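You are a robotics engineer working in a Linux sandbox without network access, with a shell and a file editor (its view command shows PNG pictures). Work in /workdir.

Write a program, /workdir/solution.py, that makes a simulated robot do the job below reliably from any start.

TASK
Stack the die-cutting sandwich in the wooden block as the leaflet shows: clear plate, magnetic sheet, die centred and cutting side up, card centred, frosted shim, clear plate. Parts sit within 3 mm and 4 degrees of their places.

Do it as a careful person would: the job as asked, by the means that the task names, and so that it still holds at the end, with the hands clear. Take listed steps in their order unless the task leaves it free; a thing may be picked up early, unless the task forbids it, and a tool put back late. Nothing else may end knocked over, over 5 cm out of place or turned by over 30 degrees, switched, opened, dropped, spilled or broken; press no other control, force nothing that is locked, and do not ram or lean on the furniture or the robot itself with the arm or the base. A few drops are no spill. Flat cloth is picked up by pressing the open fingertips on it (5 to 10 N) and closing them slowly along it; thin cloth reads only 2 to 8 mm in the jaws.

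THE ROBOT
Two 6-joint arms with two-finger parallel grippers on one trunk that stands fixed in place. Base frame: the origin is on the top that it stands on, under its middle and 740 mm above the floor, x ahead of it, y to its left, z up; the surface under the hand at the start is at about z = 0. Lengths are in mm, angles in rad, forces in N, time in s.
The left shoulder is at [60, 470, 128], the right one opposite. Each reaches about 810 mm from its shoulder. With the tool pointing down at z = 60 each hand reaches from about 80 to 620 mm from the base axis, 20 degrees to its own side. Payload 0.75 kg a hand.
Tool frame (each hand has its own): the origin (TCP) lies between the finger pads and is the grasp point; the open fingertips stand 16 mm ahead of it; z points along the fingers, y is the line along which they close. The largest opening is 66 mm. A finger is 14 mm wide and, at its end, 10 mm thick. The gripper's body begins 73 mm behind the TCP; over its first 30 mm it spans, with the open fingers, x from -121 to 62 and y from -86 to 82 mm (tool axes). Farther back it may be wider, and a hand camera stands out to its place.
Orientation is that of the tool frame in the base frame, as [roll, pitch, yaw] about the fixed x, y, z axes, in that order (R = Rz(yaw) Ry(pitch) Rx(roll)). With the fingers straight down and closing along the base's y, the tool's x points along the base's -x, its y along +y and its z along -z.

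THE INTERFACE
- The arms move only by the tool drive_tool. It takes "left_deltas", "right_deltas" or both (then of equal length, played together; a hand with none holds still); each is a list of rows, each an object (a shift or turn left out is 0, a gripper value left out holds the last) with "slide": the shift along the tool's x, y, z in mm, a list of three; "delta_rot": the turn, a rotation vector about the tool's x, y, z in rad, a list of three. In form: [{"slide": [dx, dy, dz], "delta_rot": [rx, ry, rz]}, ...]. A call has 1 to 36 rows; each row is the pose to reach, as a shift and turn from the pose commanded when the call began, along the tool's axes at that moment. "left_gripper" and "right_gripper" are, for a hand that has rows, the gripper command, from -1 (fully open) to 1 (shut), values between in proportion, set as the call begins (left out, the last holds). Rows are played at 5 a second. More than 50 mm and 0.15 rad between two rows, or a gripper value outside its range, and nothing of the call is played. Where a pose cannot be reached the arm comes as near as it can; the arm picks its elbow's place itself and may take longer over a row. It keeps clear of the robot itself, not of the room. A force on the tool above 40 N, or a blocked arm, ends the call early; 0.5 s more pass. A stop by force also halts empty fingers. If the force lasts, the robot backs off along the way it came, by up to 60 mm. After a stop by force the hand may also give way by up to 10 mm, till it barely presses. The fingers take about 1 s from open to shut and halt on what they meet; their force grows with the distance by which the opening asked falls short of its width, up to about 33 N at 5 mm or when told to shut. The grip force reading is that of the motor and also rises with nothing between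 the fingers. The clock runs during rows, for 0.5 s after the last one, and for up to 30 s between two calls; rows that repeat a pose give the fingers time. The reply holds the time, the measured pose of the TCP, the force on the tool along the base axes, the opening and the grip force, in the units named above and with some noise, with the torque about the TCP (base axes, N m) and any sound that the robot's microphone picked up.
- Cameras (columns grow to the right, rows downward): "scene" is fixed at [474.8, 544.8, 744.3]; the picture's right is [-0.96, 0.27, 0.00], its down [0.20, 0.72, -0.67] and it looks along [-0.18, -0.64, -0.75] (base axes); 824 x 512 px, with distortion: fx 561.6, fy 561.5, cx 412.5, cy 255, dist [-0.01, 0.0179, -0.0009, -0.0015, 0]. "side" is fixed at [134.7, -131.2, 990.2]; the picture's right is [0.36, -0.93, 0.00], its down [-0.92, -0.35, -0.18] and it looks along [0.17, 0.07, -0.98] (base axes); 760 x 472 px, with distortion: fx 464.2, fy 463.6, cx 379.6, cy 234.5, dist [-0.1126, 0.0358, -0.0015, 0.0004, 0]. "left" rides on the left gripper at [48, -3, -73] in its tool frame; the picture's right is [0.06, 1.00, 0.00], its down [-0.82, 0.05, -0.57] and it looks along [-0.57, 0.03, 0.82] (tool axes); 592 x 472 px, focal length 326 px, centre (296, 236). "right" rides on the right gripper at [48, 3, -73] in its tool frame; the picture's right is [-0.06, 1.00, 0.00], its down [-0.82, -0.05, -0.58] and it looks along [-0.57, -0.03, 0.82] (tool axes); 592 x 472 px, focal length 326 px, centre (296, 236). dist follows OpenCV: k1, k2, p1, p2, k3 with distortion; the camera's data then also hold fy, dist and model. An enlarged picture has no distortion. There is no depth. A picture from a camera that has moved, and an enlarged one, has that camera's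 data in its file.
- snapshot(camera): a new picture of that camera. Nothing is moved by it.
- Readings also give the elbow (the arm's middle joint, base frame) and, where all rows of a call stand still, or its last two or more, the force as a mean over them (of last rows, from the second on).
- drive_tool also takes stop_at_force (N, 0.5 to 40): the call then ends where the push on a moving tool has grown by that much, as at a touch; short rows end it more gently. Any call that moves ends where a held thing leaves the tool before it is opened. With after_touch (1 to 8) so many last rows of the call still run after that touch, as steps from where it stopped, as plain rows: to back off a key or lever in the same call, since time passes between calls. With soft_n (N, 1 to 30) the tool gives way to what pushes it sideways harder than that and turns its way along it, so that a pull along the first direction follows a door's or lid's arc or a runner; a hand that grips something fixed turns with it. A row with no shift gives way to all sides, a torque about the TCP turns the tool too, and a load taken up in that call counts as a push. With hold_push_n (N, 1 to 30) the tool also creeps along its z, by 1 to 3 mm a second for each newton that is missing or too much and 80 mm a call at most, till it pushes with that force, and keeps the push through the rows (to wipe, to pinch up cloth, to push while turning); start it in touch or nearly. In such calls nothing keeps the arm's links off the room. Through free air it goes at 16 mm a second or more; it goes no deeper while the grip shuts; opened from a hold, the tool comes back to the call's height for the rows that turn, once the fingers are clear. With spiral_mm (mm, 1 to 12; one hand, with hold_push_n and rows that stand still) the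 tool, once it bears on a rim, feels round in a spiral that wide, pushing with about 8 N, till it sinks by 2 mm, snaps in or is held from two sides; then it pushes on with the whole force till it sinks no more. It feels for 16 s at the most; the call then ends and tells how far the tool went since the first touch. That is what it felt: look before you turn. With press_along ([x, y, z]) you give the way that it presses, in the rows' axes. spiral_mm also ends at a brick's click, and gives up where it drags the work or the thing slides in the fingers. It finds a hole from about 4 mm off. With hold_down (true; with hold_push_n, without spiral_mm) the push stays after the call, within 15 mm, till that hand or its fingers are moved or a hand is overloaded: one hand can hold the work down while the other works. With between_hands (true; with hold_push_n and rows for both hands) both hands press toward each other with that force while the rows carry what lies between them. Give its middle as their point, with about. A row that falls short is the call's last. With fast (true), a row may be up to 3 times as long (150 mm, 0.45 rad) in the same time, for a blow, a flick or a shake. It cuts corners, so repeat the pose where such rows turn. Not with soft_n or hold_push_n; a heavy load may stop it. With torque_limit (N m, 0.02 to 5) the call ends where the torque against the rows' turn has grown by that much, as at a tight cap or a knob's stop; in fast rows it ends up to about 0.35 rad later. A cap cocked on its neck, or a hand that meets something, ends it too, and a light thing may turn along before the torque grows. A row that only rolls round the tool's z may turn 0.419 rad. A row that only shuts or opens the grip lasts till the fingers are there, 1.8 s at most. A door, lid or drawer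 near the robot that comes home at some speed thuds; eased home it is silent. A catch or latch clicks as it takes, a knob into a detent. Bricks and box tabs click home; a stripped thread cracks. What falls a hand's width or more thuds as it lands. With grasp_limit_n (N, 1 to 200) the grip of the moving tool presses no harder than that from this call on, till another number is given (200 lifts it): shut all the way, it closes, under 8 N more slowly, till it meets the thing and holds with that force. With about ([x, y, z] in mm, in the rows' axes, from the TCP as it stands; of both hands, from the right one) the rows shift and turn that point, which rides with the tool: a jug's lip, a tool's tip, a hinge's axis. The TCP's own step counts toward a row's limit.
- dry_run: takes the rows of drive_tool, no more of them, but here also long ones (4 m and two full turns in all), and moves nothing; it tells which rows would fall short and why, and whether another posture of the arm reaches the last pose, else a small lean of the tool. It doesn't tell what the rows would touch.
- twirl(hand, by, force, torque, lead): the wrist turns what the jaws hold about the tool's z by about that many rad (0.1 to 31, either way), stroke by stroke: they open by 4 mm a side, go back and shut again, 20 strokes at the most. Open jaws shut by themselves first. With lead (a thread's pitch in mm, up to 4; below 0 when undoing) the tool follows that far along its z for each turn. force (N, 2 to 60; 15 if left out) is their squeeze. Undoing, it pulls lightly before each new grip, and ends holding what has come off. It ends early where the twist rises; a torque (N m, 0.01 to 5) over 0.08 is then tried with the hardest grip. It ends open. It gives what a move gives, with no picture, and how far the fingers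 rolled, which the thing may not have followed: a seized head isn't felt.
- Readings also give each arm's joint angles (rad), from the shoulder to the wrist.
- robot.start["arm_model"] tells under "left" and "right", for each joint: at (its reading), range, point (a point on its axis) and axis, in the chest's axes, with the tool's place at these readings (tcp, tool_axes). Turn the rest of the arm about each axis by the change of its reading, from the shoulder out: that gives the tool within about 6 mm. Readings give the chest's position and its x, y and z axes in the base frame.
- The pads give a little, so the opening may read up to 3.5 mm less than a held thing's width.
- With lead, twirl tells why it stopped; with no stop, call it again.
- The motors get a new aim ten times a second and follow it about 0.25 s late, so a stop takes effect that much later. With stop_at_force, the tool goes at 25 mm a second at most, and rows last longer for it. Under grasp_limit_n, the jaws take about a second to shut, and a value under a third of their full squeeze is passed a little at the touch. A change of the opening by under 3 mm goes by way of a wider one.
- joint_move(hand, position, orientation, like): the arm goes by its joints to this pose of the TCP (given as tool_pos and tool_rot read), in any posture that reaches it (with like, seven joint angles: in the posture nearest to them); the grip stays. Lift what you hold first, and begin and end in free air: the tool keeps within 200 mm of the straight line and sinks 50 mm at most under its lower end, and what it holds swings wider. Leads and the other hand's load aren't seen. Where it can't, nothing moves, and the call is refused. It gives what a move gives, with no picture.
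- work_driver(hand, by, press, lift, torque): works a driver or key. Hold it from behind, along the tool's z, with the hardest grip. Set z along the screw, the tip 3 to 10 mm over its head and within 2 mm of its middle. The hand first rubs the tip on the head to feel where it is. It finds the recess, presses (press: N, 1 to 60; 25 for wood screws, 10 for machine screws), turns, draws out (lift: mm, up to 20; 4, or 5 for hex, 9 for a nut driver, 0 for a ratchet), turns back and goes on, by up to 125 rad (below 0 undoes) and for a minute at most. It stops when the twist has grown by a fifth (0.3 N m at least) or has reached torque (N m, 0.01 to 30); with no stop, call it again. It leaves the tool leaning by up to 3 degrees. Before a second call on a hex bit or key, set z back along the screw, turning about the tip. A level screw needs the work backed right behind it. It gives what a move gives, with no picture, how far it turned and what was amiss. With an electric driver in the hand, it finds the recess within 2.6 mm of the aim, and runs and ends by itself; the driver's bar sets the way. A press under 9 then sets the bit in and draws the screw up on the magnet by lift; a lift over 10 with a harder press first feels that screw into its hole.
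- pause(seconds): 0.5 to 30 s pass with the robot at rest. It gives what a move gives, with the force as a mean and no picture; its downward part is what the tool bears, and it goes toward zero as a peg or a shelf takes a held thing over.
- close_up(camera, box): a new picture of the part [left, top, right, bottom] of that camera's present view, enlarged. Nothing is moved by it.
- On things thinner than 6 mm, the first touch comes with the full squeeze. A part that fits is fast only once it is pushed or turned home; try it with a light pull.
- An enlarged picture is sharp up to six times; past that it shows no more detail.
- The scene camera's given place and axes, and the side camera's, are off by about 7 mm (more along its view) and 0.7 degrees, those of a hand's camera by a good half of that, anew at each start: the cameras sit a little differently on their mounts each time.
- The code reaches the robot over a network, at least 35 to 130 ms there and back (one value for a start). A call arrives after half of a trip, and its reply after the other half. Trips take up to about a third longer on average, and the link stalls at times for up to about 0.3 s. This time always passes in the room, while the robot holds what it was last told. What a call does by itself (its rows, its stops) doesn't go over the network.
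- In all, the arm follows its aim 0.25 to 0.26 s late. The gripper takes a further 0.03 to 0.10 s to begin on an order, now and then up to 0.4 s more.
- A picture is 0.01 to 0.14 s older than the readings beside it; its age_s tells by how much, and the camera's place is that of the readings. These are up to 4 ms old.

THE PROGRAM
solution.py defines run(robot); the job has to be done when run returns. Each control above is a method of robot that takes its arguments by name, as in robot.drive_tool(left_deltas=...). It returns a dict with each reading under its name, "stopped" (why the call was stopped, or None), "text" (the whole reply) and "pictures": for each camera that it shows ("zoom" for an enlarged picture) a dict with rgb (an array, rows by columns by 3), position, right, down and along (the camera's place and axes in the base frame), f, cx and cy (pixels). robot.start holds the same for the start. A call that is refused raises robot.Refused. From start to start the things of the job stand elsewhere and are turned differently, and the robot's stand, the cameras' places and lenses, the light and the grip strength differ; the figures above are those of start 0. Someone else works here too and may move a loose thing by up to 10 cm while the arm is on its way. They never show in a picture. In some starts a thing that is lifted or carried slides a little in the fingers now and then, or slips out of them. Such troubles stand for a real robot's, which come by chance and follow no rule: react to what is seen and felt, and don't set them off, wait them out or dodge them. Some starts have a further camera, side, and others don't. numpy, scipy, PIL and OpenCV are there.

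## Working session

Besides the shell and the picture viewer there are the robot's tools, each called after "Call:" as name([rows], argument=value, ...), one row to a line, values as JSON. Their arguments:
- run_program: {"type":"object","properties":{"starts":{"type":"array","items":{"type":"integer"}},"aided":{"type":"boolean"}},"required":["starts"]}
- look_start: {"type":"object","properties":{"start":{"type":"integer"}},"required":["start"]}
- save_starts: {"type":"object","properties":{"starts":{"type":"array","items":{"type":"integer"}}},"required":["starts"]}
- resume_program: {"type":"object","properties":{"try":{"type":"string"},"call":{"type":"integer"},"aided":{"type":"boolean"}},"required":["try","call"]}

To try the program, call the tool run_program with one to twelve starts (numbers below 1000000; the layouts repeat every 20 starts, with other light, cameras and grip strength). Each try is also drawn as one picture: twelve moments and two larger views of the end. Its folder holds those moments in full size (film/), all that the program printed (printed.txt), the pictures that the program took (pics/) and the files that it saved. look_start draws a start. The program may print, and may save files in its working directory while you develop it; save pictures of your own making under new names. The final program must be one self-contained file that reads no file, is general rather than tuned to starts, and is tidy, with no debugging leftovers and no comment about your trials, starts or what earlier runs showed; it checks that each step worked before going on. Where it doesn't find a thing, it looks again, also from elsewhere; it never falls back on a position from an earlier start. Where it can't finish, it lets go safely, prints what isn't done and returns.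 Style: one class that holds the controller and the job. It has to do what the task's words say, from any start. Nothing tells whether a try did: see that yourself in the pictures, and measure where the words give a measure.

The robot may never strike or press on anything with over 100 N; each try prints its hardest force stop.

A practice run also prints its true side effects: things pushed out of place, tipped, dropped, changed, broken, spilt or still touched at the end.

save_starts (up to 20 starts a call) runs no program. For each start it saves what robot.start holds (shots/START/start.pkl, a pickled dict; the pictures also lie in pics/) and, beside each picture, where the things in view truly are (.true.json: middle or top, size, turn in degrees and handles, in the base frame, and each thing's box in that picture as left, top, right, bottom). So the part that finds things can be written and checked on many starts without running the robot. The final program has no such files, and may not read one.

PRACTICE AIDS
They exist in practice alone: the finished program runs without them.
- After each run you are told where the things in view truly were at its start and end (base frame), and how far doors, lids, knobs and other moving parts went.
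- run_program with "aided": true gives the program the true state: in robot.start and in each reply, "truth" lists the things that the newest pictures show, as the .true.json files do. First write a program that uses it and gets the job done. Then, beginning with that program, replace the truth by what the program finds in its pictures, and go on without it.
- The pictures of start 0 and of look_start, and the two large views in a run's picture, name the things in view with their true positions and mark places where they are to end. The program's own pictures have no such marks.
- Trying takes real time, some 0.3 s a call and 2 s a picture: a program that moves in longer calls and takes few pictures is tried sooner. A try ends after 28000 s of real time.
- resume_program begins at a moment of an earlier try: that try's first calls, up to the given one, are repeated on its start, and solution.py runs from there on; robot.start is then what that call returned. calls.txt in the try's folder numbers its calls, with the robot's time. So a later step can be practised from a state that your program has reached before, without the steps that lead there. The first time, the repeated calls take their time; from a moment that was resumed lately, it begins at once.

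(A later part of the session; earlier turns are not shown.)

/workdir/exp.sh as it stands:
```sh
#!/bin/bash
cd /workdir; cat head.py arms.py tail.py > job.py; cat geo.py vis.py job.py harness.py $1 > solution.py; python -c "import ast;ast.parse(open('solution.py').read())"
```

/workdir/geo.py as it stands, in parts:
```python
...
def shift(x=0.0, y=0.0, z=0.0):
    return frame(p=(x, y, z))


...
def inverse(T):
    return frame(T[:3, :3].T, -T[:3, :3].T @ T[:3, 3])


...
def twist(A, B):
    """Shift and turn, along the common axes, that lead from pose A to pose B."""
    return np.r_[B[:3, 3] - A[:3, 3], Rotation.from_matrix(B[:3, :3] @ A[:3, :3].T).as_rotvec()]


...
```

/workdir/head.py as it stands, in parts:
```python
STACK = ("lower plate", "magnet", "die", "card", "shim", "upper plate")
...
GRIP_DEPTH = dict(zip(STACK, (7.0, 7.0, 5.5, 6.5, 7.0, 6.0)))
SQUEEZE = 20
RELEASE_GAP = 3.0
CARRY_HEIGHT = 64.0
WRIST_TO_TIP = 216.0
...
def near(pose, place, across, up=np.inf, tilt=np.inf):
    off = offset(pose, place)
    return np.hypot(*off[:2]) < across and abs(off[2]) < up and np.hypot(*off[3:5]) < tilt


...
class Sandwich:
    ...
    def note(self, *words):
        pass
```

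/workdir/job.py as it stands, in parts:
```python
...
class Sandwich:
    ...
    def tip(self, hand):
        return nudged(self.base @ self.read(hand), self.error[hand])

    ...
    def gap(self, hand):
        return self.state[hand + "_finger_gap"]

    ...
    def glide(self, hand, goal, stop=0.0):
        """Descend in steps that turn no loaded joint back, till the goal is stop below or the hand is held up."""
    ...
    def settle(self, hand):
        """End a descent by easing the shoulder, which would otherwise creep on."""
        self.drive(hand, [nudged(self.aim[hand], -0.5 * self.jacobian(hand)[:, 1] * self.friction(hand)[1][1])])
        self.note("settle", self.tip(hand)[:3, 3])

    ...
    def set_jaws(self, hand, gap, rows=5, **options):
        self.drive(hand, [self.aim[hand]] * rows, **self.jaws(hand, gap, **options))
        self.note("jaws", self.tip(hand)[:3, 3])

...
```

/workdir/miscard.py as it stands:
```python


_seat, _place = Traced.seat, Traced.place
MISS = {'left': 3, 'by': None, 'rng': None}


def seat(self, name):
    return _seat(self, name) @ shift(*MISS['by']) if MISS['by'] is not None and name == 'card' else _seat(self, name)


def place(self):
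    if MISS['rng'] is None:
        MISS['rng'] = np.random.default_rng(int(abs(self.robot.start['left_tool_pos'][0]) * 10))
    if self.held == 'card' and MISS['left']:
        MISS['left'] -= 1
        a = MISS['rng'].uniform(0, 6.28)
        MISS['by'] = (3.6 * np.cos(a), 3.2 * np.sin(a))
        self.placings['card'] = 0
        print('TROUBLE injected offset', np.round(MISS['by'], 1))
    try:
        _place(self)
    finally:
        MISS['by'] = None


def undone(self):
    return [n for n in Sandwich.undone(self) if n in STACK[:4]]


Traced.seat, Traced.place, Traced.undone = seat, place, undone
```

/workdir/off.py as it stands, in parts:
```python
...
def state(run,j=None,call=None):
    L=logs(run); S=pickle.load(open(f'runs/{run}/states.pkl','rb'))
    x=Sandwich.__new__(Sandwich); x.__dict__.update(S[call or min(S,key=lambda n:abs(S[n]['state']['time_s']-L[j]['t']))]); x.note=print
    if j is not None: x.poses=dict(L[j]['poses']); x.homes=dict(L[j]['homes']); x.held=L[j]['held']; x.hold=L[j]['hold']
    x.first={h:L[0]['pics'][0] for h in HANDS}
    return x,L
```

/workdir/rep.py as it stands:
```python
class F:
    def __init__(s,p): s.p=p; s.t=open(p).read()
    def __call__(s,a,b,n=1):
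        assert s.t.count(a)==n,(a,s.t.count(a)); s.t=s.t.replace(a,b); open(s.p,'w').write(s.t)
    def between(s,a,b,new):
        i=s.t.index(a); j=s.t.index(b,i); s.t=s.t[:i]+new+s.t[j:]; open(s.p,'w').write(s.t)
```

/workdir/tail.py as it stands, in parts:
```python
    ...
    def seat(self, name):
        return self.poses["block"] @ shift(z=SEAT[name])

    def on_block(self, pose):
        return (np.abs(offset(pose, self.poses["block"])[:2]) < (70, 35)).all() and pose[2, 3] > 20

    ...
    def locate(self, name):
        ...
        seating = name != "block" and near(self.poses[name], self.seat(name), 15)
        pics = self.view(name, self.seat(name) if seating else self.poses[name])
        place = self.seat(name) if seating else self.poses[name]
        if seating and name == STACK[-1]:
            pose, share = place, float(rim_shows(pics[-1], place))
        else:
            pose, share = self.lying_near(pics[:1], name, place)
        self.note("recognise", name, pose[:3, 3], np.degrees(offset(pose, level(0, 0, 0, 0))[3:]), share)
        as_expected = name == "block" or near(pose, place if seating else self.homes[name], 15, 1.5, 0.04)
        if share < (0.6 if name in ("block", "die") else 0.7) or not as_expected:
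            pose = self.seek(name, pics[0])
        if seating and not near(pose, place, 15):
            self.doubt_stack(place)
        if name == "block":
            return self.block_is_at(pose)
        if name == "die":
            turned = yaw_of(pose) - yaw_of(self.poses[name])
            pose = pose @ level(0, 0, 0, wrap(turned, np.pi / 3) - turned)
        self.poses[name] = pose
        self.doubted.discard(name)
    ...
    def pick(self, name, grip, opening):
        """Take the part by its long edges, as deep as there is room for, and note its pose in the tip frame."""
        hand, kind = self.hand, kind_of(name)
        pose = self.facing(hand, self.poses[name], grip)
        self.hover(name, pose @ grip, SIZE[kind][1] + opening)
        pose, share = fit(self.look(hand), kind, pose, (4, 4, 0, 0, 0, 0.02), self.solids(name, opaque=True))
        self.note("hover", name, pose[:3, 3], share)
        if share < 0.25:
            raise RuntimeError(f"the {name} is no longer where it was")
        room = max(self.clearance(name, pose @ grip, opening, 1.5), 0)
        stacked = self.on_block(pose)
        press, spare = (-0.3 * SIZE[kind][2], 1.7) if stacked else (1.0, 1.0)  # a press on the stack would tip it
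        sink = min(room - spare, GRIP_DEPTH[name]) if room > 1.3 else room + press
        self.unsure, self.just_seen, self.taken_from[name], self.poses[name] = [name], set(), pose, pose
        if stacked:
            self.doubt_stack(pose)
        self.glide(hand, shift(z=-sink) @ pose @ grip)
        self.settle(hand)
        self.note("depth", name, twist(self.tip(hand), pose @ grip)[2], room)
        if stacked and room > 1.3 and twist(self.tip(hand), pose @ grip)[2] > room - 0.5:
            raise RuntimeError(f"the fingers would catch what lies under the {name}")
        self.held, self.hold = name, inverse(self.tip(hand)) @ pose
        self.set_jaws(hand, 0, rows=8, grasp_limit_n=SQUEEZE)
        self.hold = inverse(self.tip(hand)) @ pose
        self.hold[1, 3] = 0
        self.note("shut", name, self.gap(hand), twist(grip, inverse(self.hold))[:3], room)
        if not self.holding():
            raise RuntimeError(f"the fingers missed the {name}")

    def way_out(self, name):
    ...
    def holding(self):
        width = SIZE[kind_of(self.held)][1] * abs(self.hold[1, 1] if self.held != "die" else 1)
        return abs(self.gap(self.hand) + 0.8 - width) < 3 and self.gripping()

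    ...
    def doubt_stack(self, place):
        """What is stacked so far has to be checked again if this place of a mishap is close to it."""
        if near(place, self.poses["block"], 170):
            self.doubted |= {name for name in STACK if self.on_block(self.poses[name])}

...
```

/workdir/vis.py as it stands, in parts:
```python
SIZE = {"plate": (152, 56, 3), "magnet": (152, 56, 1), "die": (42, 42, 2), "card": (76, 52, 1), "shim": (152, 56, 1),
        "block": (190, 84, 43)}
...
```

```bash
cd /workdir && ls runs | grep ^061; grep -n "shut\|depth\|TROUBLE\|OFFSET\|DRAG" runs/061*720*/trace.txt | sed 's/  */ /g' | cut -c1-170 | head -50; sed -n 1,40p vis.py
```

```text
061_start719
061_start720
061_start721
061_start724
061_start728
061_start731
27:73 depth lower plate 7.19 8.0
29:75 shut lower plate 55.2 [-0.25 0.01 -7.19] 8.0
79:127 OFFSET lower plate [ 0.95 -0.19 0. 0. 0. -0.04] True
95:145 depth magnet 7.13 8.0
97:148 shut magnet 55.2 [ 0.23 0.03 -7.33] 8.0
133:176 OFFSET magnet [-0.34 -0.62 0. 0. 0. 0.24] True
153:208 depth die 6.4 8.0
155:211 shut die 39.5 [-0.12 0.32 -7.32] 8.0
187:241 OFFSET die [-1.55 -0.58 0. 0. 0. -0.08] True
210:270 depth card 1.8 6.97
215:272 shut card 51.2 [-2.75 -0.03 -7.39] 6.97
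216:TROUBLE injected offset [-0.1 -3.2]
244:298 OFFSET card [-0.22 -3.82 0. 0. 0. -0.01] False
258:312 depth card 1.46 2.0
265:315 shut card 51.5 [-1.04 -0.06 -0.05] 2.0
287:341 OFFSET die [12.46 -2.32 0. 0. 0. -1.38] False
295:362 OFFSET magnet [ 0.5 -2.92 7.18 -4.79 -3.87 -2.71] False
297:TROUBLE the die is out of the fingers' reach
300:380 OFFSET die [13.06 -1.39 -1. 0. 0. -1.12] False
301:TROUBLE the die is out of the fingers' reach
304:389 OFFSET die [13.05 -1.4 -1. 0. 0. -1.37] False
305:TROUBLE the die is out of the fingers' reach
308:398 OFFSET die [13.02 -1.46 -1. 0. 0. -1.29] False
309:TROUBLE the die is out of the fingers' reach
312:407 OFFSET die [12.99 -1.49 -1. 0. 0. -1.44] False
313:TROUBLE the die is out of the fingers' reach
316:415 OFFSET die [13.02 -1.55 -1. 0. 0. -1.57] False
317:TROUBLE the die is out of the fingers' reach
320:424 OFFSET die [13.05 -1.58 -1. 0. 0. -1.32] False
321:TROUBLE the die is out of the fingers' reach
324:433 OFFSET die [13.07 -1.61 -1. 0. 0. -1.39] False
325:TROUBLE the die is out of the fingers' reach
328:441 OFFSET die [12.96 -1.62 -1. 0. 0. -1.35] False
329:TROUBLE the die is out of the fingers' reach
332:450 OFFSET die [13.13 -1.6 -1. 0. 0. -1.14] False
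333:TROUBLE the die is out of the fingers' reach
336:458 OFFSET die [13.14 -1.61 -1. 0. 0. -1.48] False
337:TROUBLE the die is out of the fingers' reach
340:466 OFFSET die [13.12 -1.62 -1. 0. 0. -1.45] False
341:TROUBLE the die is out of the fingers' reach
344:474 OFFSET die [13.11 -1.59 -1. 0. 0. -1.38] False
345:TROUBLE the die is out of the fingers' reach
348:483 OFFSET die [13.11 -1.57 -1. 0. 0. -1.34] False
349:TROUBLE the die is out of the fingers' reach
352:491 OFFSET die [13.1 -1.6 -1. 0. 0. -1.29] False
353:TROUBLE the die is out of the fingers' reach
356:500 OFFSET die [13.15 -1.63 -1. 0. 0. -1.23] False
357:TROUBLE the die is out of the fingers' reach
360:509 OFFSET die [13.07 -1.6 -1. 0. 0. -1.39] False
361:TROUBLE the die is out of the fingers' reach


SIZE = {"plate": (152, 56, 3), "magnet": (152, 56, 1), "die": (42, 42, 2), "card": (76, 52, 1), "shim": (152, 56, 1),
        "block": (190, 84, 43)}
BLOCK_BOXES = [((-95, -42, 0), (95, 42, 16)), ((-76, -21, 16), (76, 21, 26)),
               ((76.8, -37.8, 16), (90.8, 37.8, 43)), ((61, 28.8, 16), (76.8, 37.8, 43))]
BLOCK_EDGES = [((63, 37.8, 43), (89, 37.8, 43)), ((90.8, 1, 43), (90.8, 36, 43)), ((63, 31.8, 43), (78, 31.8, 43)),
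               ((79.8, 1, 43), (79.8, 30, 43)), ((61, 33, 43), (61, 37, 43)), ((61, 37.8, 20), (61, 37.8, 41)),
               ((90.8, 37.8, 20), (90.8, 37.8, 41))]
MIRRORS = np.array([(1, 1, 1), (-1, 1, 1), (1, -1, 1), (-1, -1, 1)])
MAT_HALF = np.array([150, 310, 4.5])
RISER = 8.0
DIE_DISC = np.hypot(*np.mgrid[-24:25, -24:25]) < 24.5


def boxes(kind, pose, margin=0.0):
    """The solid parts of a thing, each as the pose of its middle and its half size."""
    if kind == "block":
        corners = {tuple(np.sort(np.array(box) * m, axis=0).ravel()) for box in BLOCK_BOXES for m in MIRRORS}
        corners = [np.reshape(c, (2, 3)) for c in corners]
    else:
        corners = [np.array([(-0.5, -0.5, 0), (0.5, 0.5, 1)]) * SIZE[kind]]
    return [(pose @ shift(*c.mean(0)), (c[1] - c[0]) / 2 + margin) for c in corners]


def risers(kind, home):
    """The small blocks on which a part lies at first."""
    apart, length, width = {"die": (0, 22, 22), "card": (20, 8, 32)}.get(kind, (45, 10, 36))
    return [(home @ shift(side * apart, 0, -RISER / 2), np.array([length, width, RISER]) / 2) for side in (-1, 1)]


def crossing(solid, start, way):
    """At which multiples of their ways some lines enter and leave a solid."""
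    pose, half = solid
    start, way = carry(inverse(pose), start), way @ pose[:3, :3] + 1e-9
    a, b = (-half - start) / way, (half - start) / way
    return np.minimum(a, b).max(-1), np.maximum(a, b).min(-1)


def heights(solids, points, margin=0.0):
```

```bash
cd /workdir && cat harness.py; grep -n "def " geo.py vis.py; sed -n '/^def resting/,/^def /p;/^def heights/,/^def /p;/^def boxes/,/^def /p' geo.py vis.py
```

```text
import pickle, traceback
np.set_printoptions(precision=2, suppress=True, linewidth=220)
LOG, STATES, TRUTH, RESUME, DROPS, LIMIT = [], {}, [], None, {}, 1500


class Spy:
    def __init__(self, robot):
        self.robot, self.start, self.Refused, self.seen, self.n = robot, robot.start, robot.Refused, {}, 0

    def __getattr__(self, name):
        def call(**k):
            if TRUTH and (TRUTH[-1][2] or 0) > LIMIT:
                raise KeyboardInterrupt
            r = getattr(self.robot, name)(**k)
            self.n += 1
            if r.get('stopped') or 'sound' in r['text'].lower() or 'thud' in r['text'].lower():
                print('   !!', self.n, name, r.get('stopped'), [l for l in r['text'].split('\n') if 'sound' in l.lower() or 'thud' in l.lower()])
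            things = r.get('truth') or []
            TRUTH.append((self.n, name, r.get('time_s'), things, r.get('left_finger_gap'), r.get('right_finger_gap')))
            for t in things:
                if 'board' in t['name']:
                    self.board = t
            self.things = things or getattr(self, 'things', [])
            blk = [t for t in things if 'block' in t['name']]
            if blk:
                self.block = blk[0]
            if things and hasattr(self, 'block'):
                a = np.radians(self.block['yaw'])
                for t in things:
                    d = np.array(t['centre']) - self.block['centre']
                    u, v = d[0] * np.cos(a) + d[1] * np.sin(a), -d[0] * np.sin(a) + d[1] * np.cos(a)
                    key = t['name'].split()[-1] + ('2' if 'plate' in t['name'] and t['foot_top_z'][0] > 39 else '')
                    now = (*t['centre'], t['yaw'], t['tilt'])
                    if (key == 'block' or abs(u) < 30 and abs(v) < 30 and t['foot_top_z'][0] < 47) and self.seen.get(key) != now:
                        self.seen[key] = now
                        print('      >>', self.n, name, key, now if key == 'block' else '(%.1f %.1f) z %s yaw %.0f tilt %s' % (u, v, t['foot_top_z'], wrap(t['yaw'] - self.block['yaw'], 180), t['tilt']))
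            return r
        return call


class Traced(Sandwich):
    def note(self, *a):
        a = [round(float(x), 2) if isinstance(x, (float, np.floating)) else x for x in a]
        print('%.0f' % self.state['time_s'], *a)

    def attempt(self, action, *a):
        def traced(*a):
            try:
                action(*a)
            except (ValueError, KeyError, IndexError):
                traceback.print_exc(file=__import__('sys').stdout)
                raise
        super().attempt(traced, *a)

    def keep(self):
        import copy
        STATES[self.robot.n] = copy.deepcopy({k: v for k, v in self.__dict__.items() if k not in ('robot', 'state', 'scene', 'first')})
        STATES[self.robot.n]['state'] = {k: v for k, v in self.state.items() if k not in ('pictures', 'text', 'truth')}

    def drive(self, *a, **k):
        try:
            return super().drive(*a, **k)
        finally:
            self.keep()

    def travel(self, hand, goal, stride=40.0, **k):
        if self.held and stride == 25 and DROPS.get(self.held):
            share = DROPS[self.held].pop(0)
            here = self.tip(hand)
            length = np.linalg.norm(twist(here, goal)[:2])
            share = 1 - share * min(1, (80 if self.held in ('die', 'card') else 160) / length)
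            super().travel(hand, nudged(here, twist(here, goal) * share), stride)
            self.set_jaws(hand, SIZE[kind_of(self.held)][1] + 8, rows=2)
            print('TROUBLE injected drop', self.held, share)
            raise RuntimeError('dropped')
        return super().travel(hand, goal, stride, **k)

    def true(self, name):
        b = getattr(self.robot, 'board', None)
        if not b:
            return []
        W = inverse(level(*b['centre'][:2], 9, wrap(np.radians(b['yaw']), np.pi / 2)))
        key = {'magnet': 'sheet', 'card': 'panel'}.get(name, kind_of(name))
        found = [(carry(W, t['centre']), t) for t in self.robot.things if t['name'].endswith(key)]
        return [(c.round().astype(int).tolist(), round(wrap(t['yaw'] + np.degrees(yaw_of(W)), 180)), t['tilt']) for c, t in sorted(found, key=lambda f: np.linalg.norm(f[0] - self.poses[name][:3, 3]))]

    def locate(self, name):
        n = len(LOG)
        try:
            super().locate(name)
        finally:
            if len(LOG) > n + 1:
                p = self.poses[name]
                self.note('FOUND', name, '#%d-%d' % (n, len(LOG) - 1), carry(p, (0, 0, SIZE[kind_of(name)][2] / 2)).round().astype(int).tolist(), round(wrap(np.degrees(yaw_of(p)), 180)), round(np.degrees(np.arccos(min(1, p[2, 2])))), 'TRUE', *self.true(name)[:1])

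    def look(self, hand, *a, **k):
        pics = super().look(hand, *a, **k)
        LOG.append(dict(pics=[{k: v for k, v in p.items() if k not in ('tones', 'soft')} for p in pics], homes=dict(self.homes), held=self.held, hold=self.hold, things=getattr(self.robot, 'things', None), board=getattr(self.robot, 'board', None), hand=hand, tip=self.tip(hand), poses=dict(self.poses), base=self.base,
                        who=' '.join(f.name for f in traceback.extract_stack()[-3:-1]), t=self.state['time_s']))
        self.note('look #%d' % (len(LOG) - 1), 'c%d' % self.robot.n, LOG[-1]['who'], pics[0]['sure'], self.error[hand][:3], np.degrees(self.error[hand][3:]), 'tip', self.tip(hand)[:3, 3], 'gap', self.gap(hand))
        return pics


def run(robot):
    import io, sys, contextlib
    out = io.StringIO()
    with contextlib.redirect_stdout(out):
        try:
            if RESUME:
                x = Traced.__new__(Traced); x.__dict__.update(pickle.loads(RESUME)); x.robot = Spy(robot)
                if 'left_tool_pos' in robot.start: x.state = robot.start
                x.first = {c: robot.snapshot(camera=c)['pictures'][c] for c in ('left', 'right', 'scene')}
                experiment(x)
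            elif 'experiment' in globals():
                x = Traced(Spy(robot))
                x.survey()
                experiment(x)
            else:
                Traced(Spy(robot)).run()
        except BaseException:
            traceback.print_exc(file=out)
    open('trace.txt', 'w').write(out.getvalue())
    for i in range(0, len(LOG), 20):
        pickle.dump(LOG[i:i + 20], open('log%03d.pkl' % (i // 20), 'wb'))
    pickle.dump(STATES, open('states.pkl', 'wb'))
    pickle.dump((robot.start.get('truth'), TRUTH), open('truth.pkl', 'wb'))
    print('\n'.join(l for l in out.getvalue().split('\n') if l and not l[0].isdigit() and '>>' not in l)[-150:])
geo.py:19:def turn(w):
geo.py:23:def frame(R=np.eye(3), p=(0, 0, 0)):
geo.py:29:def shift(x=0.0, y=0.0, z=0.0):
geo.py:33:def level(x, y, z, yaw):
geo.py:37:def inverse(T):
geo.py:41:def carry(T, points):
geo.py:45:def yaw_of(T):
geo.py:49:def wrap(angle, period=2 * np.pi):
geo.py:53:def unit(v):
geo.py:57:def twist(A, B):
geo.py:62:def nudged(T, step):
geo.py:66:def ramp(value, none, full):
geo.py:70:def camera_frame(pic):
geo.py:75:def pixels(pic, points):
geo.py:80:def sample(image, uv):
geo.py:85:def mat_colour(rgb):
geo.py:91:def mat_mask(rgb):
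geo.py:97:def grid_marks(pic, sigma=1.3):
geo.py:120:def camera_on_grid(pic, guess):
geo.py:177:def finger_edges(gap):
geo.py:188:def camera_on_hand(pic, nominal, gap):
geo.py:193:    def outline(step):
geo.py:199:    def slopes(step):
vis.py:16:def boxes(kind, pose, margin=0.0):
vis.py:26:def risers(kind, home):
vis.py:32:def crossing(solid, start, way):
vis.py:40:def heights(solids, points, margin=0.0):
vis.py:49:def resting(kind, pose, solids):
vis.py:60:def outline(kind, eye):
vis.py:81:def in_sight(pic, points, solids=()):
vis.py:96:def tones(pic):
vis.py:106:def likeness(kind, tone):
vis.py:121:def band_passed(image):
vis.py:126:def die_pattern(yaw):
vis.py:137:def die_patch(pic, pose, span):
vis.py:143:def die_near(pic, pose, radius, turns):
vis.py:155:def fit_die(pics, pose, reach):
vis.py:161:    def misfit(change):
vis.py:172:def edge_strength(pic, kind, uv, normal, offsets, veiled):
vis.py:174:    def across(image, gap):
vis.py:197:def fit(pics, kind, pose, reach, solids=(), veiled=False, either_side=False):
vis.py:205:    def placed(step):
vis.py:208:    def observe(step, span, pitch):
vis.py:262:def flattened(pic, middle, radius, z, solids=(), pitch=2.0):
vis.py:270:def is_green(tone):
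vis.py:274:def mat_pose(pic, middle):
vis.py:286:def grid_repeat(pic):
vis.py:294:def search(pic, kind, middle, radius, z, solids=()):
vis.py:329:def edge_tables(pic, kind):
vis.py:340:def hunt(pics, kind, middle, radius, solids, screens, allowed):
vis.py:350:    def placed(states, own):
vis.py:354:    def cells(places):
vis.py:357:    def gaps(states):
vis.py:361:    def score(states, blur):
vis.py:398:def hunt_die(pic, middle, radius, screens):
vis.py:412:def rim_shows(pic, seat):
def boxes(kind, pose, margin=0.0):
    """The solid parts of a thing, each as the pose of its middle and its half size."""
    if kind == "block":
        corners = {tuple(np.sort(np.array(box) * m, axis=0).ravel()) for box in BLOCK_BOXES for m in MIRRORS}
        corners = [np.reshape(c, (2, 3)) for c in corners]
    else:
        corners = [np.array([(-0.5, -0.5, 0), (0.5, 0.5, 1)]) * SIZE[kind]]
    return [(pose @ shift(*c.mean(0)), (c[1] - c[0]) / 2 + margin) for c in corners]


def risers(kind, home):
def heights(solids, points, margin=0.0):
    """The height of the highest solid, or else of the table, within a margin round each point's plumb line."""
    top = np.full(points.shape[:-1], -2 * MAT_HALF[2])
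    for pose, half in solids:
        enter, leave = crossing((pose, half + (margin, margin, 0)), points * (1, 1, 0), np.array([0, 0, 1.0]))
        top = np.where(enter < leave, np.maximum(top, leave), top)
    return top


def resting(kind, pose, solids):
def resting(kind, pose, solids):
    """The pose in which a thing comes to lie when it is let down on the solids at this place."""
    flat = level(*pose[:2, 3], 0, yaw_of(pose))
    if kind == "block":
        return flat
    points = np.mgrid[-1:1:31j, -1:1:15j, 0:1].reshape(3, -1).T * (np.array(SIZE[kind]) / 2 - 1.5)
    points = points[np.linalg.norm(points, axis=1) < (20 if kind == "die" else np.inf)]
    dx, dy, z = linprog([0, 0, 1], -(points + (0, 0, 1)), -heights(solids, carry(flat, points)), bounds=(None, None)).x
    return flat @ frame(turn([np.arctan(dy), -np.arctan(dx), 0]), (0, 0, z))


def outline(kind, eye):
```

```bash
cd /workdir && sed -n 244,297p runs/061_start720/trace.txt | sed 's/  */ /g' | cut -c1-170; sed -n 205,216p runs/061_start720/trace.txt | sed 's/  */ /g' | cut -c1-170
```

```text
298 OFFSET card [-0.22 -3.82 0. 0. 0. -0.01] False
298 plan card 7.76 right [-0. 0. 0.] [0. 0.] 180.0 12 0.0
298 plan card 9.97 right [-26.6 0. 0.43] [5. 0.] 180.0 12 1.0
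303 look #34 c171 pick hover True [-2.82 -2.27 -1.49] [-2.52 -1.12 2.25] tip [-97.11 -15.15 66.3 ] gap 65.6
306 align 0 [-1.73 0.66 0.45] [0.31 0.03 0. ] [ 6.55 -14.62 2.11 -3.52 -7.76 7.86]
306 look #35 c173 advance pick True [-2.79 -2.26 -1.39] [-2.53 -1.15 2.27] tip [-92.37 -16.57 44.06] gap 65.6
306 hover card [-67.96 -22. 32. ] 1.0
306 glide [ -1.48 0.71 -11.94] [ 0.32 0.05 -0.08] [ 6.55 -14.62 2.11 -3.52 -7.76 7.86]
307 glide [-0.61 -0.32 -8.74] [ 0.22 0.14 -0.04] [ 4.94 -12.94 5.68 -2.83 -11.06 4. ]
308 glide [ 0.19 0.48 -3.84] [ 0.22 0.14 -0.04] [ 5.25 -11.6 1.53 -2.76 -8.29 3.06]
309 glide [ 0.19 0.68 -2.34] [ 0.23 0.13 -0.1 ] [ 1.25 -9.36 -0.71 -2.86 -8.23 4.32]
310 glide [-0.01 0.38 -1.64] [ 0.23 0.13 -0.1 ] [ 1.17 -8.84 0.59 -2.92 -10.04 4.54]
311 glide [0.11 0.3 0.46] [ 0.27 0.07 -0.09] [ 1.09 -10. -0.28 -3.77 -9.16 4.82]
312 settle [-94.28 -16.07 30.97]
312 depth card 1.46 2.0
 >> 180 drive_tool block (295.0, -60.0, 31.0, -10.0, 0)
 >> 180 drive_tool sheet (0.0 0.0) z [38.0, 40.0] yaw 0 tilt 0
 >> 180 drive_tool die (3.9 0.7) z [39.0, 42.0] yaw 0 tilt 0
 >> 180 drive_tool panel (5.0 6.0) z [41.0, 44.0] yaw -2 tilt 1
 >> 180 drive_tool plate (0.2 -1.0) z [35.0, 38.0] yaw 0 tilt 0
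315 jaws [-95.05 -16.44 32.37]
315 shut card 51.5 [-1.04 -0.06 -0.05] 2.0
 >> 181 drive_tool sheet (0.5 -3.0) z [38.0, 54.0] yaw -3 tilt 6
 >> 181 drive_tool die (5.3 -1.1) z [44.0, 52.0] yaw -3 tilt 6
 >> 181 drive_tool plate (0.2 -1.0) z [35.0, 38.0] yaw -1 tilt 0
317 rise [-94.48 -15.54 62.17] 51.1
322 look #36 c183 lay_aside carry_over True [-3.81 0.66 -1.7 ] [-2.54 0.13 2.19] tip [ 68.73 -70.48 69.18] gap 51.1
322 slid? [ 3.57 0.19 2.91 -0.03 -3.64 0.39] 0.56 0.0
322 held [ 3.57 0.19 2.91 -0.03 -3.64 0.39] 0.56 51.1
325 align 0 [ 0.81 -1.13 -0.77] [-0.21 0.15 -0.08] [ 2.87 -11.69 -1.98 2.52 -1.46 -5.52]
325 glide [ 0.85 -1.1 -14.77] [-0.21 0.15 -0.08] [ 2.87 -11.69 -1.98 2.52 -1.46 -5.52]
326 glide [-0.77 1.08 -9.08] [ 0.08 -0.15 -0.09] [ -3.67 -17.76 6.75 2.45 -11.57 -0.49]
327 glide [-2.13 -0.15 -4.67] [-0.03 0.08 -0.08] [ 2.98 -20.77 12.74 3.94 -10.22 -1.67]
328 glide [-0.07 1.31 0.32] [ 0.19 -0.15 -0.09] [ 3.71 -21.13 4.16 4.04 -6.92 -2.01]
328 settle [ 73.95 -77.54 9.53]
330 jaws [ 73.64 -77.67 9.53]
332 jaws [ 73.42 -77.66 9.53]
333 rise [ 73.95 -76.84 31.53] 58.8
335 look #37 c193 locate view True [-3.82 0.79 -1.01] [-2.6 -0.14 1.8 ] tip [ 72.03 -51.9 80.72] gap 65.7
335 recognise card [ 73.67 -47.31 8. ] [ 0. 0. -89.88] 1.0
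335 plan card 0.67 right [-7.6 0. 0.43] [5. 0.] 180.0 12 5.97
341 look #38 c195 locate view True [-2.7 -2.71 -1.74] [-2.48 -1.23 2.17] tip [-123.95 -9.28 94.43] gap 65.7
341 recognise die [-59.35 -33.14 30. ] [ 0. 0. -12.44] 0.64
341 OFFSET die [12.46 -2.32 0. 0. 0. -1.38] False
347 look #39 c197 locate view True [-2.51 -2.82 -1.91] [-2.5 -1.22 2.18] tip [-131.21 -17.82 96.02] gap 65.7
347 recognise magnet [-73.87 -30.78 36.25] [ -0.82 -5.7 -13.3 ] 0.23
347 options ([-71, -31, 36, 7], 0.63) ([-75, -32, 47, 5], -0.06) ([-58, -34, 33, 5], 0.29) ([-17, -44, 42, 10], 0.38)
347 seek magnet 1 [-70.69 -31.29 36.03] [ -6.64 -3.32 -13.84] 0.63
362 look #40 c199 seek view True [-1.43 -3.09 -1.17] [-2.45 -0.9 2.37] tip [-119.77 -86.75 99.45] gap 65.7
362 options ([-71, -31, 36, 6], 0.75) ([-71, -31, 36, 8], 0.4) ([-71, -31, 36, 6], 0.74) ([-71, -31, 36, 8], 0.42) ([-58, -35, 37, 6], -0.01) ([-60, -34, 37, 6], 0.23) ([
362 seek magnet 2 [-71.06 -31.3 36.18] [ -5.15 -3.4 -13.76] 0.75
362 OFFSET magnet [ 0.5 -2.92 7.18 -4.79 -3.87 -2.71] False
362 FOUND magnet #39-40 [-71, -31, 37] -14 6 TRUE ([-72, -31, 37], -14, 6)
TROUBLE the die is out of the fingers' reach
265 glide [-0.76 -0.42 -4.09] [ 0.17 0.04 -0.38] [ -0.76 -14.79 8.67 1.75 -10.67 1.5 ]
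266 glide [-0.84 -0.57 -3.78] [-0. -0.02 -0.27] [ -0.34 -14.18 13.32 -1.14 -14.64 1.05]
267 glide [-0.89 -0.66 -3.98] [-0.35 0.16 -0.26] [ -0.62 -8.63 9.79 -3.54 -10.32 2.45]
268 glide [-0.99 -0.7 -3.98] [-0.46 0.17 -0.14] [ -0.78 -7.24 13.97 -4.76 -14.35 0.93]
270 settle [ 76.04 -47.75 6.63]
270 depth card 1.8 6.97
 >> 150 drive_tool block (299.0, -50.0, 31.0, -13.0, 0)
 >> 150 drive_tool sheet (-0.7 -1.2) z [38.0, 39.0] yaw 0 tilt 0
 >> 150 drive_tool plate (0.0 0.0) z [35.0, 38.0] yaw 0 tilt 0
272 jaws [ 75.36 -51.26 1.04]
272 shut card 51.2 [-2.75 -0.03 -7.39] 6.97
TROUBLE injected offset [-0.1 -3.2]
```

```bash
cd /workdir && cp tail.py tail_v9.py && cat > ed1.py <<'EOF'
from rep import F
r=F('tail.py')
r('''        press, spare = (-0.3 * SIZE[kind][2], 1.7) if stacked else (1.0, 1.0)  # a press on the stack would tip it
        sink = min(room - spare, GRIP_DEPTH[name]) if room > 1.3 else room + press
        self.unsure, self.just_seen, self.taken_from[name], self.poses[name] = [name], set(), pose, pose
        if stacked:
            self.doubt_stack(pose)
        self.glide(hand, shift(z=-sink) @ pose @ grip)
        self.settle(hand)
        self.note("depth", name, twist(self.tip(hand), pose @ grip)[2], room)
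        if stacked and room > 1.3 and twist(self.tip(hand), pose @ grip)[2] > room - 0.5:
            raise RuntimeError(f"the fingers would catch what lies under the {name}")
        self.held, self.hold = name, inverse(self.tip(hand)) @ pose
        self.set_jaws(hand, 0, rows=8, grasp_limit_n=SQUEEZE)
        self.hold = inverse(self.tip(hand)) @ pose
        self.hold[1, 3] = 0
        self.note("shut", name, self.gap(hand), twist(grip, inverse(self.hold))[:3], room)
        if not self.holding():
            raise RuntimeError(f"the fingers missed the {name}")
''','''        sink, squeezes = room - 1 if room > 1.3 else room + 1, (SQUEEZE,)
        self.unsure, self.just_seen, self.taken_from[name], self.poses[name] = [name], set(), pose, pose
        if self.on_block(pose):  # neither press on the stack, which would tip it, nor squeeze the layers below
            sink, squeezes = max(room - 2.6, -0.3 * SIZE[kind][2]), (LIGHT_SQUEEZE, SQUEEZE)
            self.doubt_stack(pose)
        self.glide(hand, shift(z=-min(sink, GRIP_DEPTH[name])) @ pose @ grip)
        self.settle(hand)
        self.note("depth", name, twist(self.tip(hand), pose @ grip)[2], room)
        self.held, self.hold = name, inverse(self.tip(hand)) @ pose
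        for squeeze in squeezes:
            self.set_jaws(hand, 0, rows=8, grasp_limit_n=squeeze)
            self.hold = inverse(self.tip(hand)) @ pose
            self.hold[1, 3] = 0
            self.note("shut", name, self.gap(hand), self.state[hand + "_gripper_force"], twist(grip, inverse(self.hold))[:3], room)
            if not self.holding():
                raise RuntimeError(f"the fingers missed the {name}")
''')
r('''        stacked = self.on_block(pose)
        sink,''','''        sink,''')
r('''        as_expected = name == "block" or near(pose, place if seating else self.homes[name], 15, 1.5, 0.04)
        if share < (0.6 if name in ("block", "die") else 0.7) or not as_expected:
''','''        as_expected = name == "block" or near(pose, place if seating else self.homes[name], 15, 1.5, 0.04)
        upset = seating and not all(near(self.poses[under], self.seat(under), 15, 2.5) for under in STACK[:STACK.index(name)])
        if share < (0.6 if name in ("block", "die") else 0.7) or upset or not as_expected:
''')
r=F('head.py')
r('SQUEEZE = 20\n','SQUEEZE = 20\nLIGHT_SQUEEZE = 4\n')
EOF
python ed1.py && ./exp.sh miscard.py && sed -n '/def pick/,/def way_out/p' tail.py
```

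```text
    def pick(self, name, grip, opening):
        """Take the part by its long edges, as deep as there is room for, and note its pose in the tip frame."""
        hand, kind = self.hand, kind_of(name)
        pose = self.facing(hand, self.poses[name], grip)
        self.hover(name, pose @ grip, SIZE[kind][1] + opening)
        pose, share = fit(self.look(hand), kind, pose, (4, 4, 0, 0, 0, 0.02), self.solids(name, opaque=True))
        self.note("hover", name, pose[:3, 3], share)
        if share < 0.25:
            raise RuntimeError(f"the {name} is no longer where it was")
        room = max(self.clearance(name, pose @ grip, opening, 1.5), 0)
        sink, squeezes = room - 1 if room > 1.3 else room + 1, (SQUEEZE,)
        self.unsure, self.just_seen, self.taken_from[name], self.poses[name] = [name], set(), pose, pose
        if self.on_block(pose):  # neither press on the stack, which would tip it, nor squeeze the layers below
            sink, squeezes = max(room - 2.6, -0.3 * SIZE[kind][2]), (LIGHT_SQUEEZE, SQUEEZE)
            self.doubt_stack(pose)
        self.glide(hand, shift(z=-min(sink, GRIP_DEPTH[name])) @ pose @ grip)
        self.settle(hand)
        self.note("depth", name, twist(self.tip(hand), pose @ grip)[2], room)
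        self.held, self.hold = name, inverse(self.tip(hand)) @ pose
        for squeeze in squeezes:
            self.set_jaws(hand, 0, rows=8, grasp_limit_n=squeeze)
            self.hold = inverse(self.tip(hand)) @ pose
            self.hold[1, 3] = 0
            self.note("shut", name, self.gap(hand), self.state[hand + "_gripper_force"], twist(grip, inverse(self.hold))[:3], room)
            if not self.holding():
                raise RuntimeError(f"the fingers missed the {name}")

    def way_out(self, name):
```

Call:
run_program(starts=[719,720,721,724,728,731], aided=true)

```text
start 719: the program ran to its end; ended at 609 s after 362 calls; force stops 0; side effects: none; picture: runs/062_start719/film.png
truly, at the start (base frame, mm): lay-up block middle [225.0, 38.0, 31.0], turned 76.0 degrees; narrow cutting plate middle [274.0, 256.0, 19.0], turned -90.0 degrees; narrow magnetic sheet middle [405.0, -164.0, 18.0], turned -90.0 degrees; snowflake die middle [425.0, 106.0, 18.0], turned -90.0 degrees; card panel middle [425.0, 1.0, 18.0], turned -90.0 degrees; narrow frosted shim middle [404.0, 256.0, 18.0], turned -90.0 degrees; narrow cutting plate middle [275.0, -164.0, 19.0], turned -90.0 degrees; green project board middle [350.0, 46.0, 9.0], turned -90.0 degrees; sandwich leaflet middle [632.0, 66.0, 133.0], turned -92.0 degrees
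truly, at the end (base frame, mm): lay-up block middle [225.0, 37.0, 31.0], turned 76.0 degrees; narrow cutting plate middle [274.0, 256.0, 19.0], turned -90.0 degrees; narrow magnetic sheet middle [224.0, 37.0, 39.0], turned -104.0 degrees; snowflake die middle [224.0, 36.0, 40.0], turned -104.0 degrees; card panel middle [225.0, 39.0, 42.0], turned -104.0 degrees; narrow frosted shim middle [404.0, 256.0, 18.0], turned -90.0 degrees; narrow cutting plate middle [225.0, 37.0, 37.0], turned -104.0 degrees
TROUBLE injected offset [-3.2  1.4]
TROUBLE injected offset [0.1 3.2]
TROUBLE injected offset [-1.5 -2.9]
not done: []

start 720: the program ran to its end; ended at 961 s after 367 calls; force stops 0; side effects: none; picture: runs/062_start720/film.png
truly, at the start (base frame, mm): lay-up block middle [299.0, -50.0, 31.0], turned -13.0 degrees; narrow cutting plate middle [288.0, 178.0, 19.0], turned -89.0 degrees; narrow magnetic sheet middle [424.0, -240.0, 18.0], turned -89.0 degrees; snowflake die middle [440.0, 30.0, 18.0], turned -89.0 degrees; card panel middle [441.0, -75.0, 18.0], turned -89.0 degrees; narrow frosted shim middle [418.0, 180.0, 18.0], turned -89.0 degrees; narrow cutting plate middle [294.0, -242.0, 19.0], turned -89.0 degrees; green project board middle [366.0, -31.0, 9.0], turned -89.0 degrees; sandwich leaflet middle [638.0, -42.0, 133.0], turned -89.0 degrees
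truly, at the end (base frame, mm): lay-up block middle [294.0, -63.0, 31.0], turned -11.0 degrees; narrow cutting plate middle [288.0, 178.0, 19.0], turned -89.0 degrees; narrow magnetic sheet middle [271.0, -19.0, 44.0], turned -38.0 degrees; snowflake die middle [281.0, -13.0, 32.0], turned -37.0 degrees; card panel middle [441.0, -76.0, 18.0], turned -89.0 degrees; narrow frosted shim middle [418.0, 180.0, 18.0], turned -89.0 degrees; narrow cutting plate middle [294.0, -63.0, 37.0], turned 169.0 degrees
 to be found
TROUBLE the die isn't to be found
TROUBLE the die isn't to be found
TROUBLE the die isn't to be found
not done: ['magnet', 'die', 'card']

start 721: the program ran to its end; ended at 867 s after 453 calls; force stops 0; side effects: none; picture: runs/062_start721/film.png
truly, at the start (base frame, mm): lay-up block middle [166.0, 103.0, 31.0], turned -26.0 degrees; narrow cutting plate middle [185.0, 295.0, 19.0], turned -95.0 degrees; narrow magnetic sheet middle [278.0, -135.0, 18.0], turned -95.0 degrees; snowflake die middle [322.0, 132.0, 18.0], turned -95.0 degrees; card panel middle [312.0, 28.0, 18.0], turned -95.0 degrees; narrow frosted shim middle [315.0, 283.0, 18.0], turned -95.0 degrees; narrow cutting plate middle [149.0, -124.0, 19.0], turned -95.0 degrees; green project board middle [242.0, 79.0, 9.0], turned -95.0 degrees; sandwich leaflet middle [539.0, 180.0, 133.0], turned -91.0 degrees
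truly, at the end (base frame, mm): lay-up block middle [165.0, 101.0, 31.0], turned -26.0 degrees; narrow cutting plate middle [185.0, 295.0, 19.0], turned -95.0 degrees; narrow magnetic sheet middle [165.0, 101.0, 39.0], turned -26.0 degrees; snowflake die middle [164.0, 102.0, 40.0], turned 154.0 degrees; card panel middle [164.0, 102.0, 42.0], turned -25.0 degrees; narrow frosted shim middle [315.0, 283.0, 18.0], turned -95.0 degrees; narrow cutting plate middle [165.0, 101.0, 37.0], turned -26.0 degrees
TROUBLE injected offset [-3.2 -1.5]
TROUBLE injected offset [ 0.7 -3.1]
TROUBLE injected offset [-0.1 -3.2]
not done: []

start 724: the program ran to its end; ended at 328 s after 166 calls; force stops 0; side effects: none; picture: runs/062_start724/film.png
truly, at the start (base frame, mm): lay-up block middle [262.0, 98.0, 29.0], turned -20.0 degrees; narrow cutting plate middle [286.0, 271.0, 19.0], turned -92.0 degrees; narrow magnetic sheet middle [404.0, -153.0, 18.0], turned -92.0 degrees; snowflake die middle [432.0, 117.0, 18.0], turned -92.0 degrees; card panel middle [429.0, 12.0, 18.0], turned -92.0 degrees; narrow frosted shim middle [416.0, 267.0, 18.0], turned -92.0 degrees; narrow cutting plate middle [274.0, -149.0, 19.0], turned -92.0 degrees; green project board middle [355.0, 59.0, 9.0], turned -92.0 degrees; sandwich leaflet middle [641.0, 72.0, 133.0], turned -92.0 degrees
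truly, at the end (base frame, mm): lay-up block middle [261.0, 98.0, 29.0], turned -19.0 degrees; narrow cutting plate middle [286.0, 271.0, 19.0], turned -92.0 degrees; narrow magnetic sheet middle [260.0, 99.0, 38.0], turned -19.0 degrees; snowflake die middle [262.0, 99.0, 39.0], turned 161.0 degrees; card panel middle [262.0, 96.0, 41.0], turned -19.0 degrees; narrow frosted shim middle [416.0, 267.0, 18.0], turned -92.0 degrees; narrow cutting plate middle [261.0, 99.0, 35.0], turned -20.0 degrees
TROUBLE injected offset [ 2.9 -1.9]
not done: []

start 728: the program ran to its end; ended at 886 s after 470 calls; force stops 0; side effects: none; picture: runs/062_start728/film.png
truly, at the start (base frame, mm): lay-up block middle [200.0, 84.0, 31.0], turned 58.0 degrees; narrow cutting plate middle [195.0, 280.0, 19.0], turned -90.0 degrees; narrow magnetic sheet middle [325.0, -140.0, 18.0], turned -90.0 degrees; snowflake die middle [345.0, 130.0, 18.0], turned -90.0 degrees; card panel middle [345.0, 25.0, 18.0], turned -90.0 degrees; narrow frosted shim middle [325.0, 280.0, 18.0], turned -90.0 degrees; narrow cutting plate middle [195.0, -140.0, 19.0], turned -90.0 degrees; green project board middle [270.0, 70.0, 9.0], turned -90.0 degrees; sandwich leaflet middle [542.0, 142.0, 133.0], turned -88.0 degrees
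truly, at the end (base frame, mm): lay-up block middle [200.0, 80.0, 31.0], turned 58.0 degrees; narrow cutting plate middle [195.0, 280.0, 19.0], turned -90.0 degrees; narrow magnetic sheet middle [199.0, 79.0, 39.0], turned -122.0 degrees; snowflake die middle [199.0, 81.0, 40.0], turned -122.0 degrees; card panel middle [200.0, 80.0, 42.0], turned -122.0 degrees; narrow frosted shim middle [325.0, 280.0, 18.0], turned -90.0 degrees; narrow cutting plate middle [201.0, 80.0, 37.0], turned -122.0 degrees

TROUBLE the left arm was stopped: stopped in row 8 (left hand): the held thing left the tool; the commanded pose is now the measured one
not done: []

start 731: the program ran to its end; ended at 730 s after 447 calls; force stops 0; side effects: none; picture: runs/062_start731/film.png
truly, at the start (base frame, mm): lay-up block middle [221.0, 73.0, 31.0], turned -92.0 degrees; narrow cutting plate middle [197.0, 284.0, 19.0], turned -92.0 degrees; narrow magnetic sheet middle [315.0, -140.0, 18.0], turned -92.0 degrees; snowflake die middle [343.0, 129.0, 18.0], turned -92.0 degrees; card panel middle [340.0, 24.0, 18.0], turned -92.0 degrees; narrow frosted shim middle [327.0, 280.0, 18.0], turned -92.0 degrees; narrow cutting plate middle [185.0, -136.0, 19.0], turned -92.0 degrees; green project board middle [266.0, 72.0, 9.0], turned -92.0 degrees; sandwich leaflet middle [541.0, 61.0, 133.0], turned -90.0 degrees
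truly, at the end (base frame, mm): lay-up block middle [221.0, 71.0, 31.0], turned -90.0 degrees; narrow cutting plate middle [197.0, 284.0, 19.0], turned -92.0 degrees; narrow magnetic sheet middle [221.0, 71.0, 39.0], turned -90.0 degrees; snowflake die middle [222.0, 70.0, 40.0], turned -89.0 degrees; card panel middle [222.0, 71.0, 42.0], turned -89.0 degrees; narrow frosted shim middle [327.0, 280.0, 18.0], turned -92.0 degrees; narrow cutting plate middle [222.0, 71.0, 37.0], turned -90.0 degrees
TROUBLE injected offset [ 2.5 -2.3]
TROUBLE injected offset [ 3.6 -0.2]
TROUBLE injected offset [-3.3  1.3]
not done: []
```

```bash
cd /workdir && for s in 719 720 721 724 728 731; do echo == $s; grep -h "shut card\|depth card\|TROUBLE\|OFFSET.*False\|DRAG\|FOUND" runs/062_start$s/trace.txt | sed 's/  */ /g; s/\[ /[/g' | cut -c1-90 | awk '/shut card|depth card/ && !/ (2.0|1\.[0-9]*|2\.[0-9]*)$/ {next} {print}' | head -24; done
```

```text
== 719
TROUBLE injected offset [-3.2 1.4]
298 OFFSET card [-4.39 0.05 0. 0. 0. -0.25] False
320 depth card 0.24 2.0
324 shut card 52.0 3.2 [-0.83 0.04 -0.24] 2.0
326 shut card 51.1 15.0 [-0.86 0.05 -0.34] 2.0
TROUBLE injected offset [0.1 3.2]
397 OFFSET card [-0.14 3.36 0. 0. 0. -0.3 ] False
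416 depth card -0.41 2.0
422 shut card 51.9 1.6 [-0.89 0.03 -0.99] 2.0
424 shut card 51.0 14.1 [-0.47 0.2 -1.29] 2.0
TROUBLE injected offset [-1.5 -2.9]
506 OFFSET card [-3.84 -2.06 0. 0. 0. -0.91] False
526 depth card -0.37 2.0
529 shut card 51.5 5.3 [-1.57 0.02 -0.34] 2.0
531 shut card 51.1 17.2 [-1.72 -0.03 -0.14] 2.0
== 720
TROUBLE injected offset [-0.1 -3.2]
329 OFFSET card [1.1 -3.68 0. 0. 0. 0.08] False
346 depth card 0.83 1.7
350 shut card 51.4 6.0 [0.61 0.07 -1.03] 1.7
352 shut card 51.1 18.6 [0.22 0.08 -1.13] 1.7
523 FOUND die #40-56 [-72, -31, 31] -13 0 TRUE ([-85, 19, 23], -38, 135)
TROUBLE the die isn't to be found
674 FOUND die #57-75 [-72, -31, 31] -12 0 TRUE ([-85, 19, 23], -38, 135)
TROUBLE the die isn't to be found
810 FOUND die #76-93 [-72, -31, 31] -12 0 TRUE ([-85, 19, 23], -38, 135)
TROUBLE the die isn't to be found
952 FOUND die #94-111 [-71, -31, 31] -12 0 TRUE ([-85, 19, 23], -38, 135)
TROUBLE the die isn't to be found
== 721
278 OFFSET die [-3.81 -0.58 0. 0. 0. 0.04] False
TROUBLE injected offset [-3.2 -1.5]
411 OFFSET card [-3.71 -0.51 -0. 0. 0. 0.43] False
411 FOUND card #41-42 [-80, 20, 32] -20 0 TRUE ([-80, 19, 33], -20, 0)
446 depth card 1.17 2.0
450 shut card 51.6 4.1 [-0.8 -0. -1.26] 2.0
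452 shut card 51.0 19.4 [-0.8 -0. -1.36] 2.0
TROUBLE injected offset [0.7 -3.1]
545 OFFSET card [0.71 -2.61 0. 0. 0. 0.81] False
561 depth card -0.12 2.0
565 shut card 50.2 4.3 [-1.25 0.02 -0.7 ] 2.0
567 shut card 49.4 19.5 [-1.34 0.03 -0.79] 2.0
TROUBLE injected offset [-0.1 -3.2]
640 OFFSET card [-0.64 -2.22 0. 0. 0. 0.62] False
659 depth card 1.22 2.0
662 shut card 51.6 4.9 [-0.67 0.01 -1.02] 2.0
665 shut card 51.0 19.3 [-0.32 -0. -1.22] 2.0
691 OFFSET die [5.93 3.35 0. 0. 0. 0.72] False
846 FOUND card #87-89 [-80, 16, 32] -20 0 TRUE ([-80, 16, 33], -20, 0)
== 724
TROUBLE injected offset [2.9 -1.9]
== 728
TROUBLE injected offset [-3.6 -0.1]
334 OFFSET card [-4.93 -0.25 0. 0. 0. 0.53] False
352 depth card 0.52 2.0
355 shut card 55.6 3.8 [-0.39 0.02 -2.13] 2.0
TROUBLE the fingers missed the card
359 OFFSET card [-4.94 -0.31 0. 0. 0. 0.59] False
384 depth card 0.05 2.0
387 shut card 51.6 6.3 [0.35 0.03 -0.75] 2.0
390 shut card 51.0 17.2 [-0.07 0.02 -1.06] 2.0
TROUBLE injected offset [3. -1.8]
467 OFFSET card [2.56 -1.75 0. 0. 0. 0.76] False
488 depth card -0.1 2.0
491 shut card 51.7 5.8 [-0.19 0.02 0.09] 2.0
493 shut card 51.2 17.1 [-0.59 0.03 -0.3 ] 2.0
517 OFFSET die [-3.44 1.66 0. 0. 0. -0.49] False
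TROUBLE injected offset [2.6 2.2]
637 OFFSET card [3.32 3.87 0. 0. 0. -0.49] False
637 FOUND card #71-72 [-71, 9, 33] 57 0 TRUE ([-71, 9, 33], 57, 0)
TROUBLE the left arm was stopped: stopped in row 8 (left hand): the held thing left the to
705 OFFSET card [15.79 0.65 0.83 0.86 2.87 0.4 ] False
705 FOUND card #75-76 [-76, -5, 33] 59 3 TRUE ([-76, -6, 33], 59, 3)
775 OFFSET die [-5.36 0.15 0. 0. 0. 0.52] False
== 731
242 OFFSET die [-2.45 -1.35 0. 0. 0. -0.54] False
TROUBLE injected offset [2.5 -2.3]
364 OFFSET card [3. -2.52 0. 0. 0. 1.05] False
381 depth card -0.58 2.0
385 shut card 51.6 3.7 [-0.88 -0.01 0.28] 2.0
387 shut card 51.0 19.8 [-0.65 -0. 0.07] 2.0
TROUBLE injected offset [3.6 -0.2]
462 OFFSET card [3.75 -0.32 0. 0. 0. 0.43] False
483 depth card -0.24 2.0
486 shut card 51.5 3.9 [-1.55 0. -0.07] 2.0
488 shut card 50.9 20.2 [-1.55 0. -0.27] 2.0
TROUBLE injected offset [-3.3 1.3]
563 OFFSET card [-2.97 2.21 0. 0. 0. 0.82] False
579 depth card 1.12 2.0
582 shut card 51.7 4.1 [0.39 0. -1.22] 2.0
584 shut card 51.3 19.8 [0.29 0. -1.72] 2.0
606 OFFSET die [-2.72 2.52 0. 0. 0. -0.45] False
```

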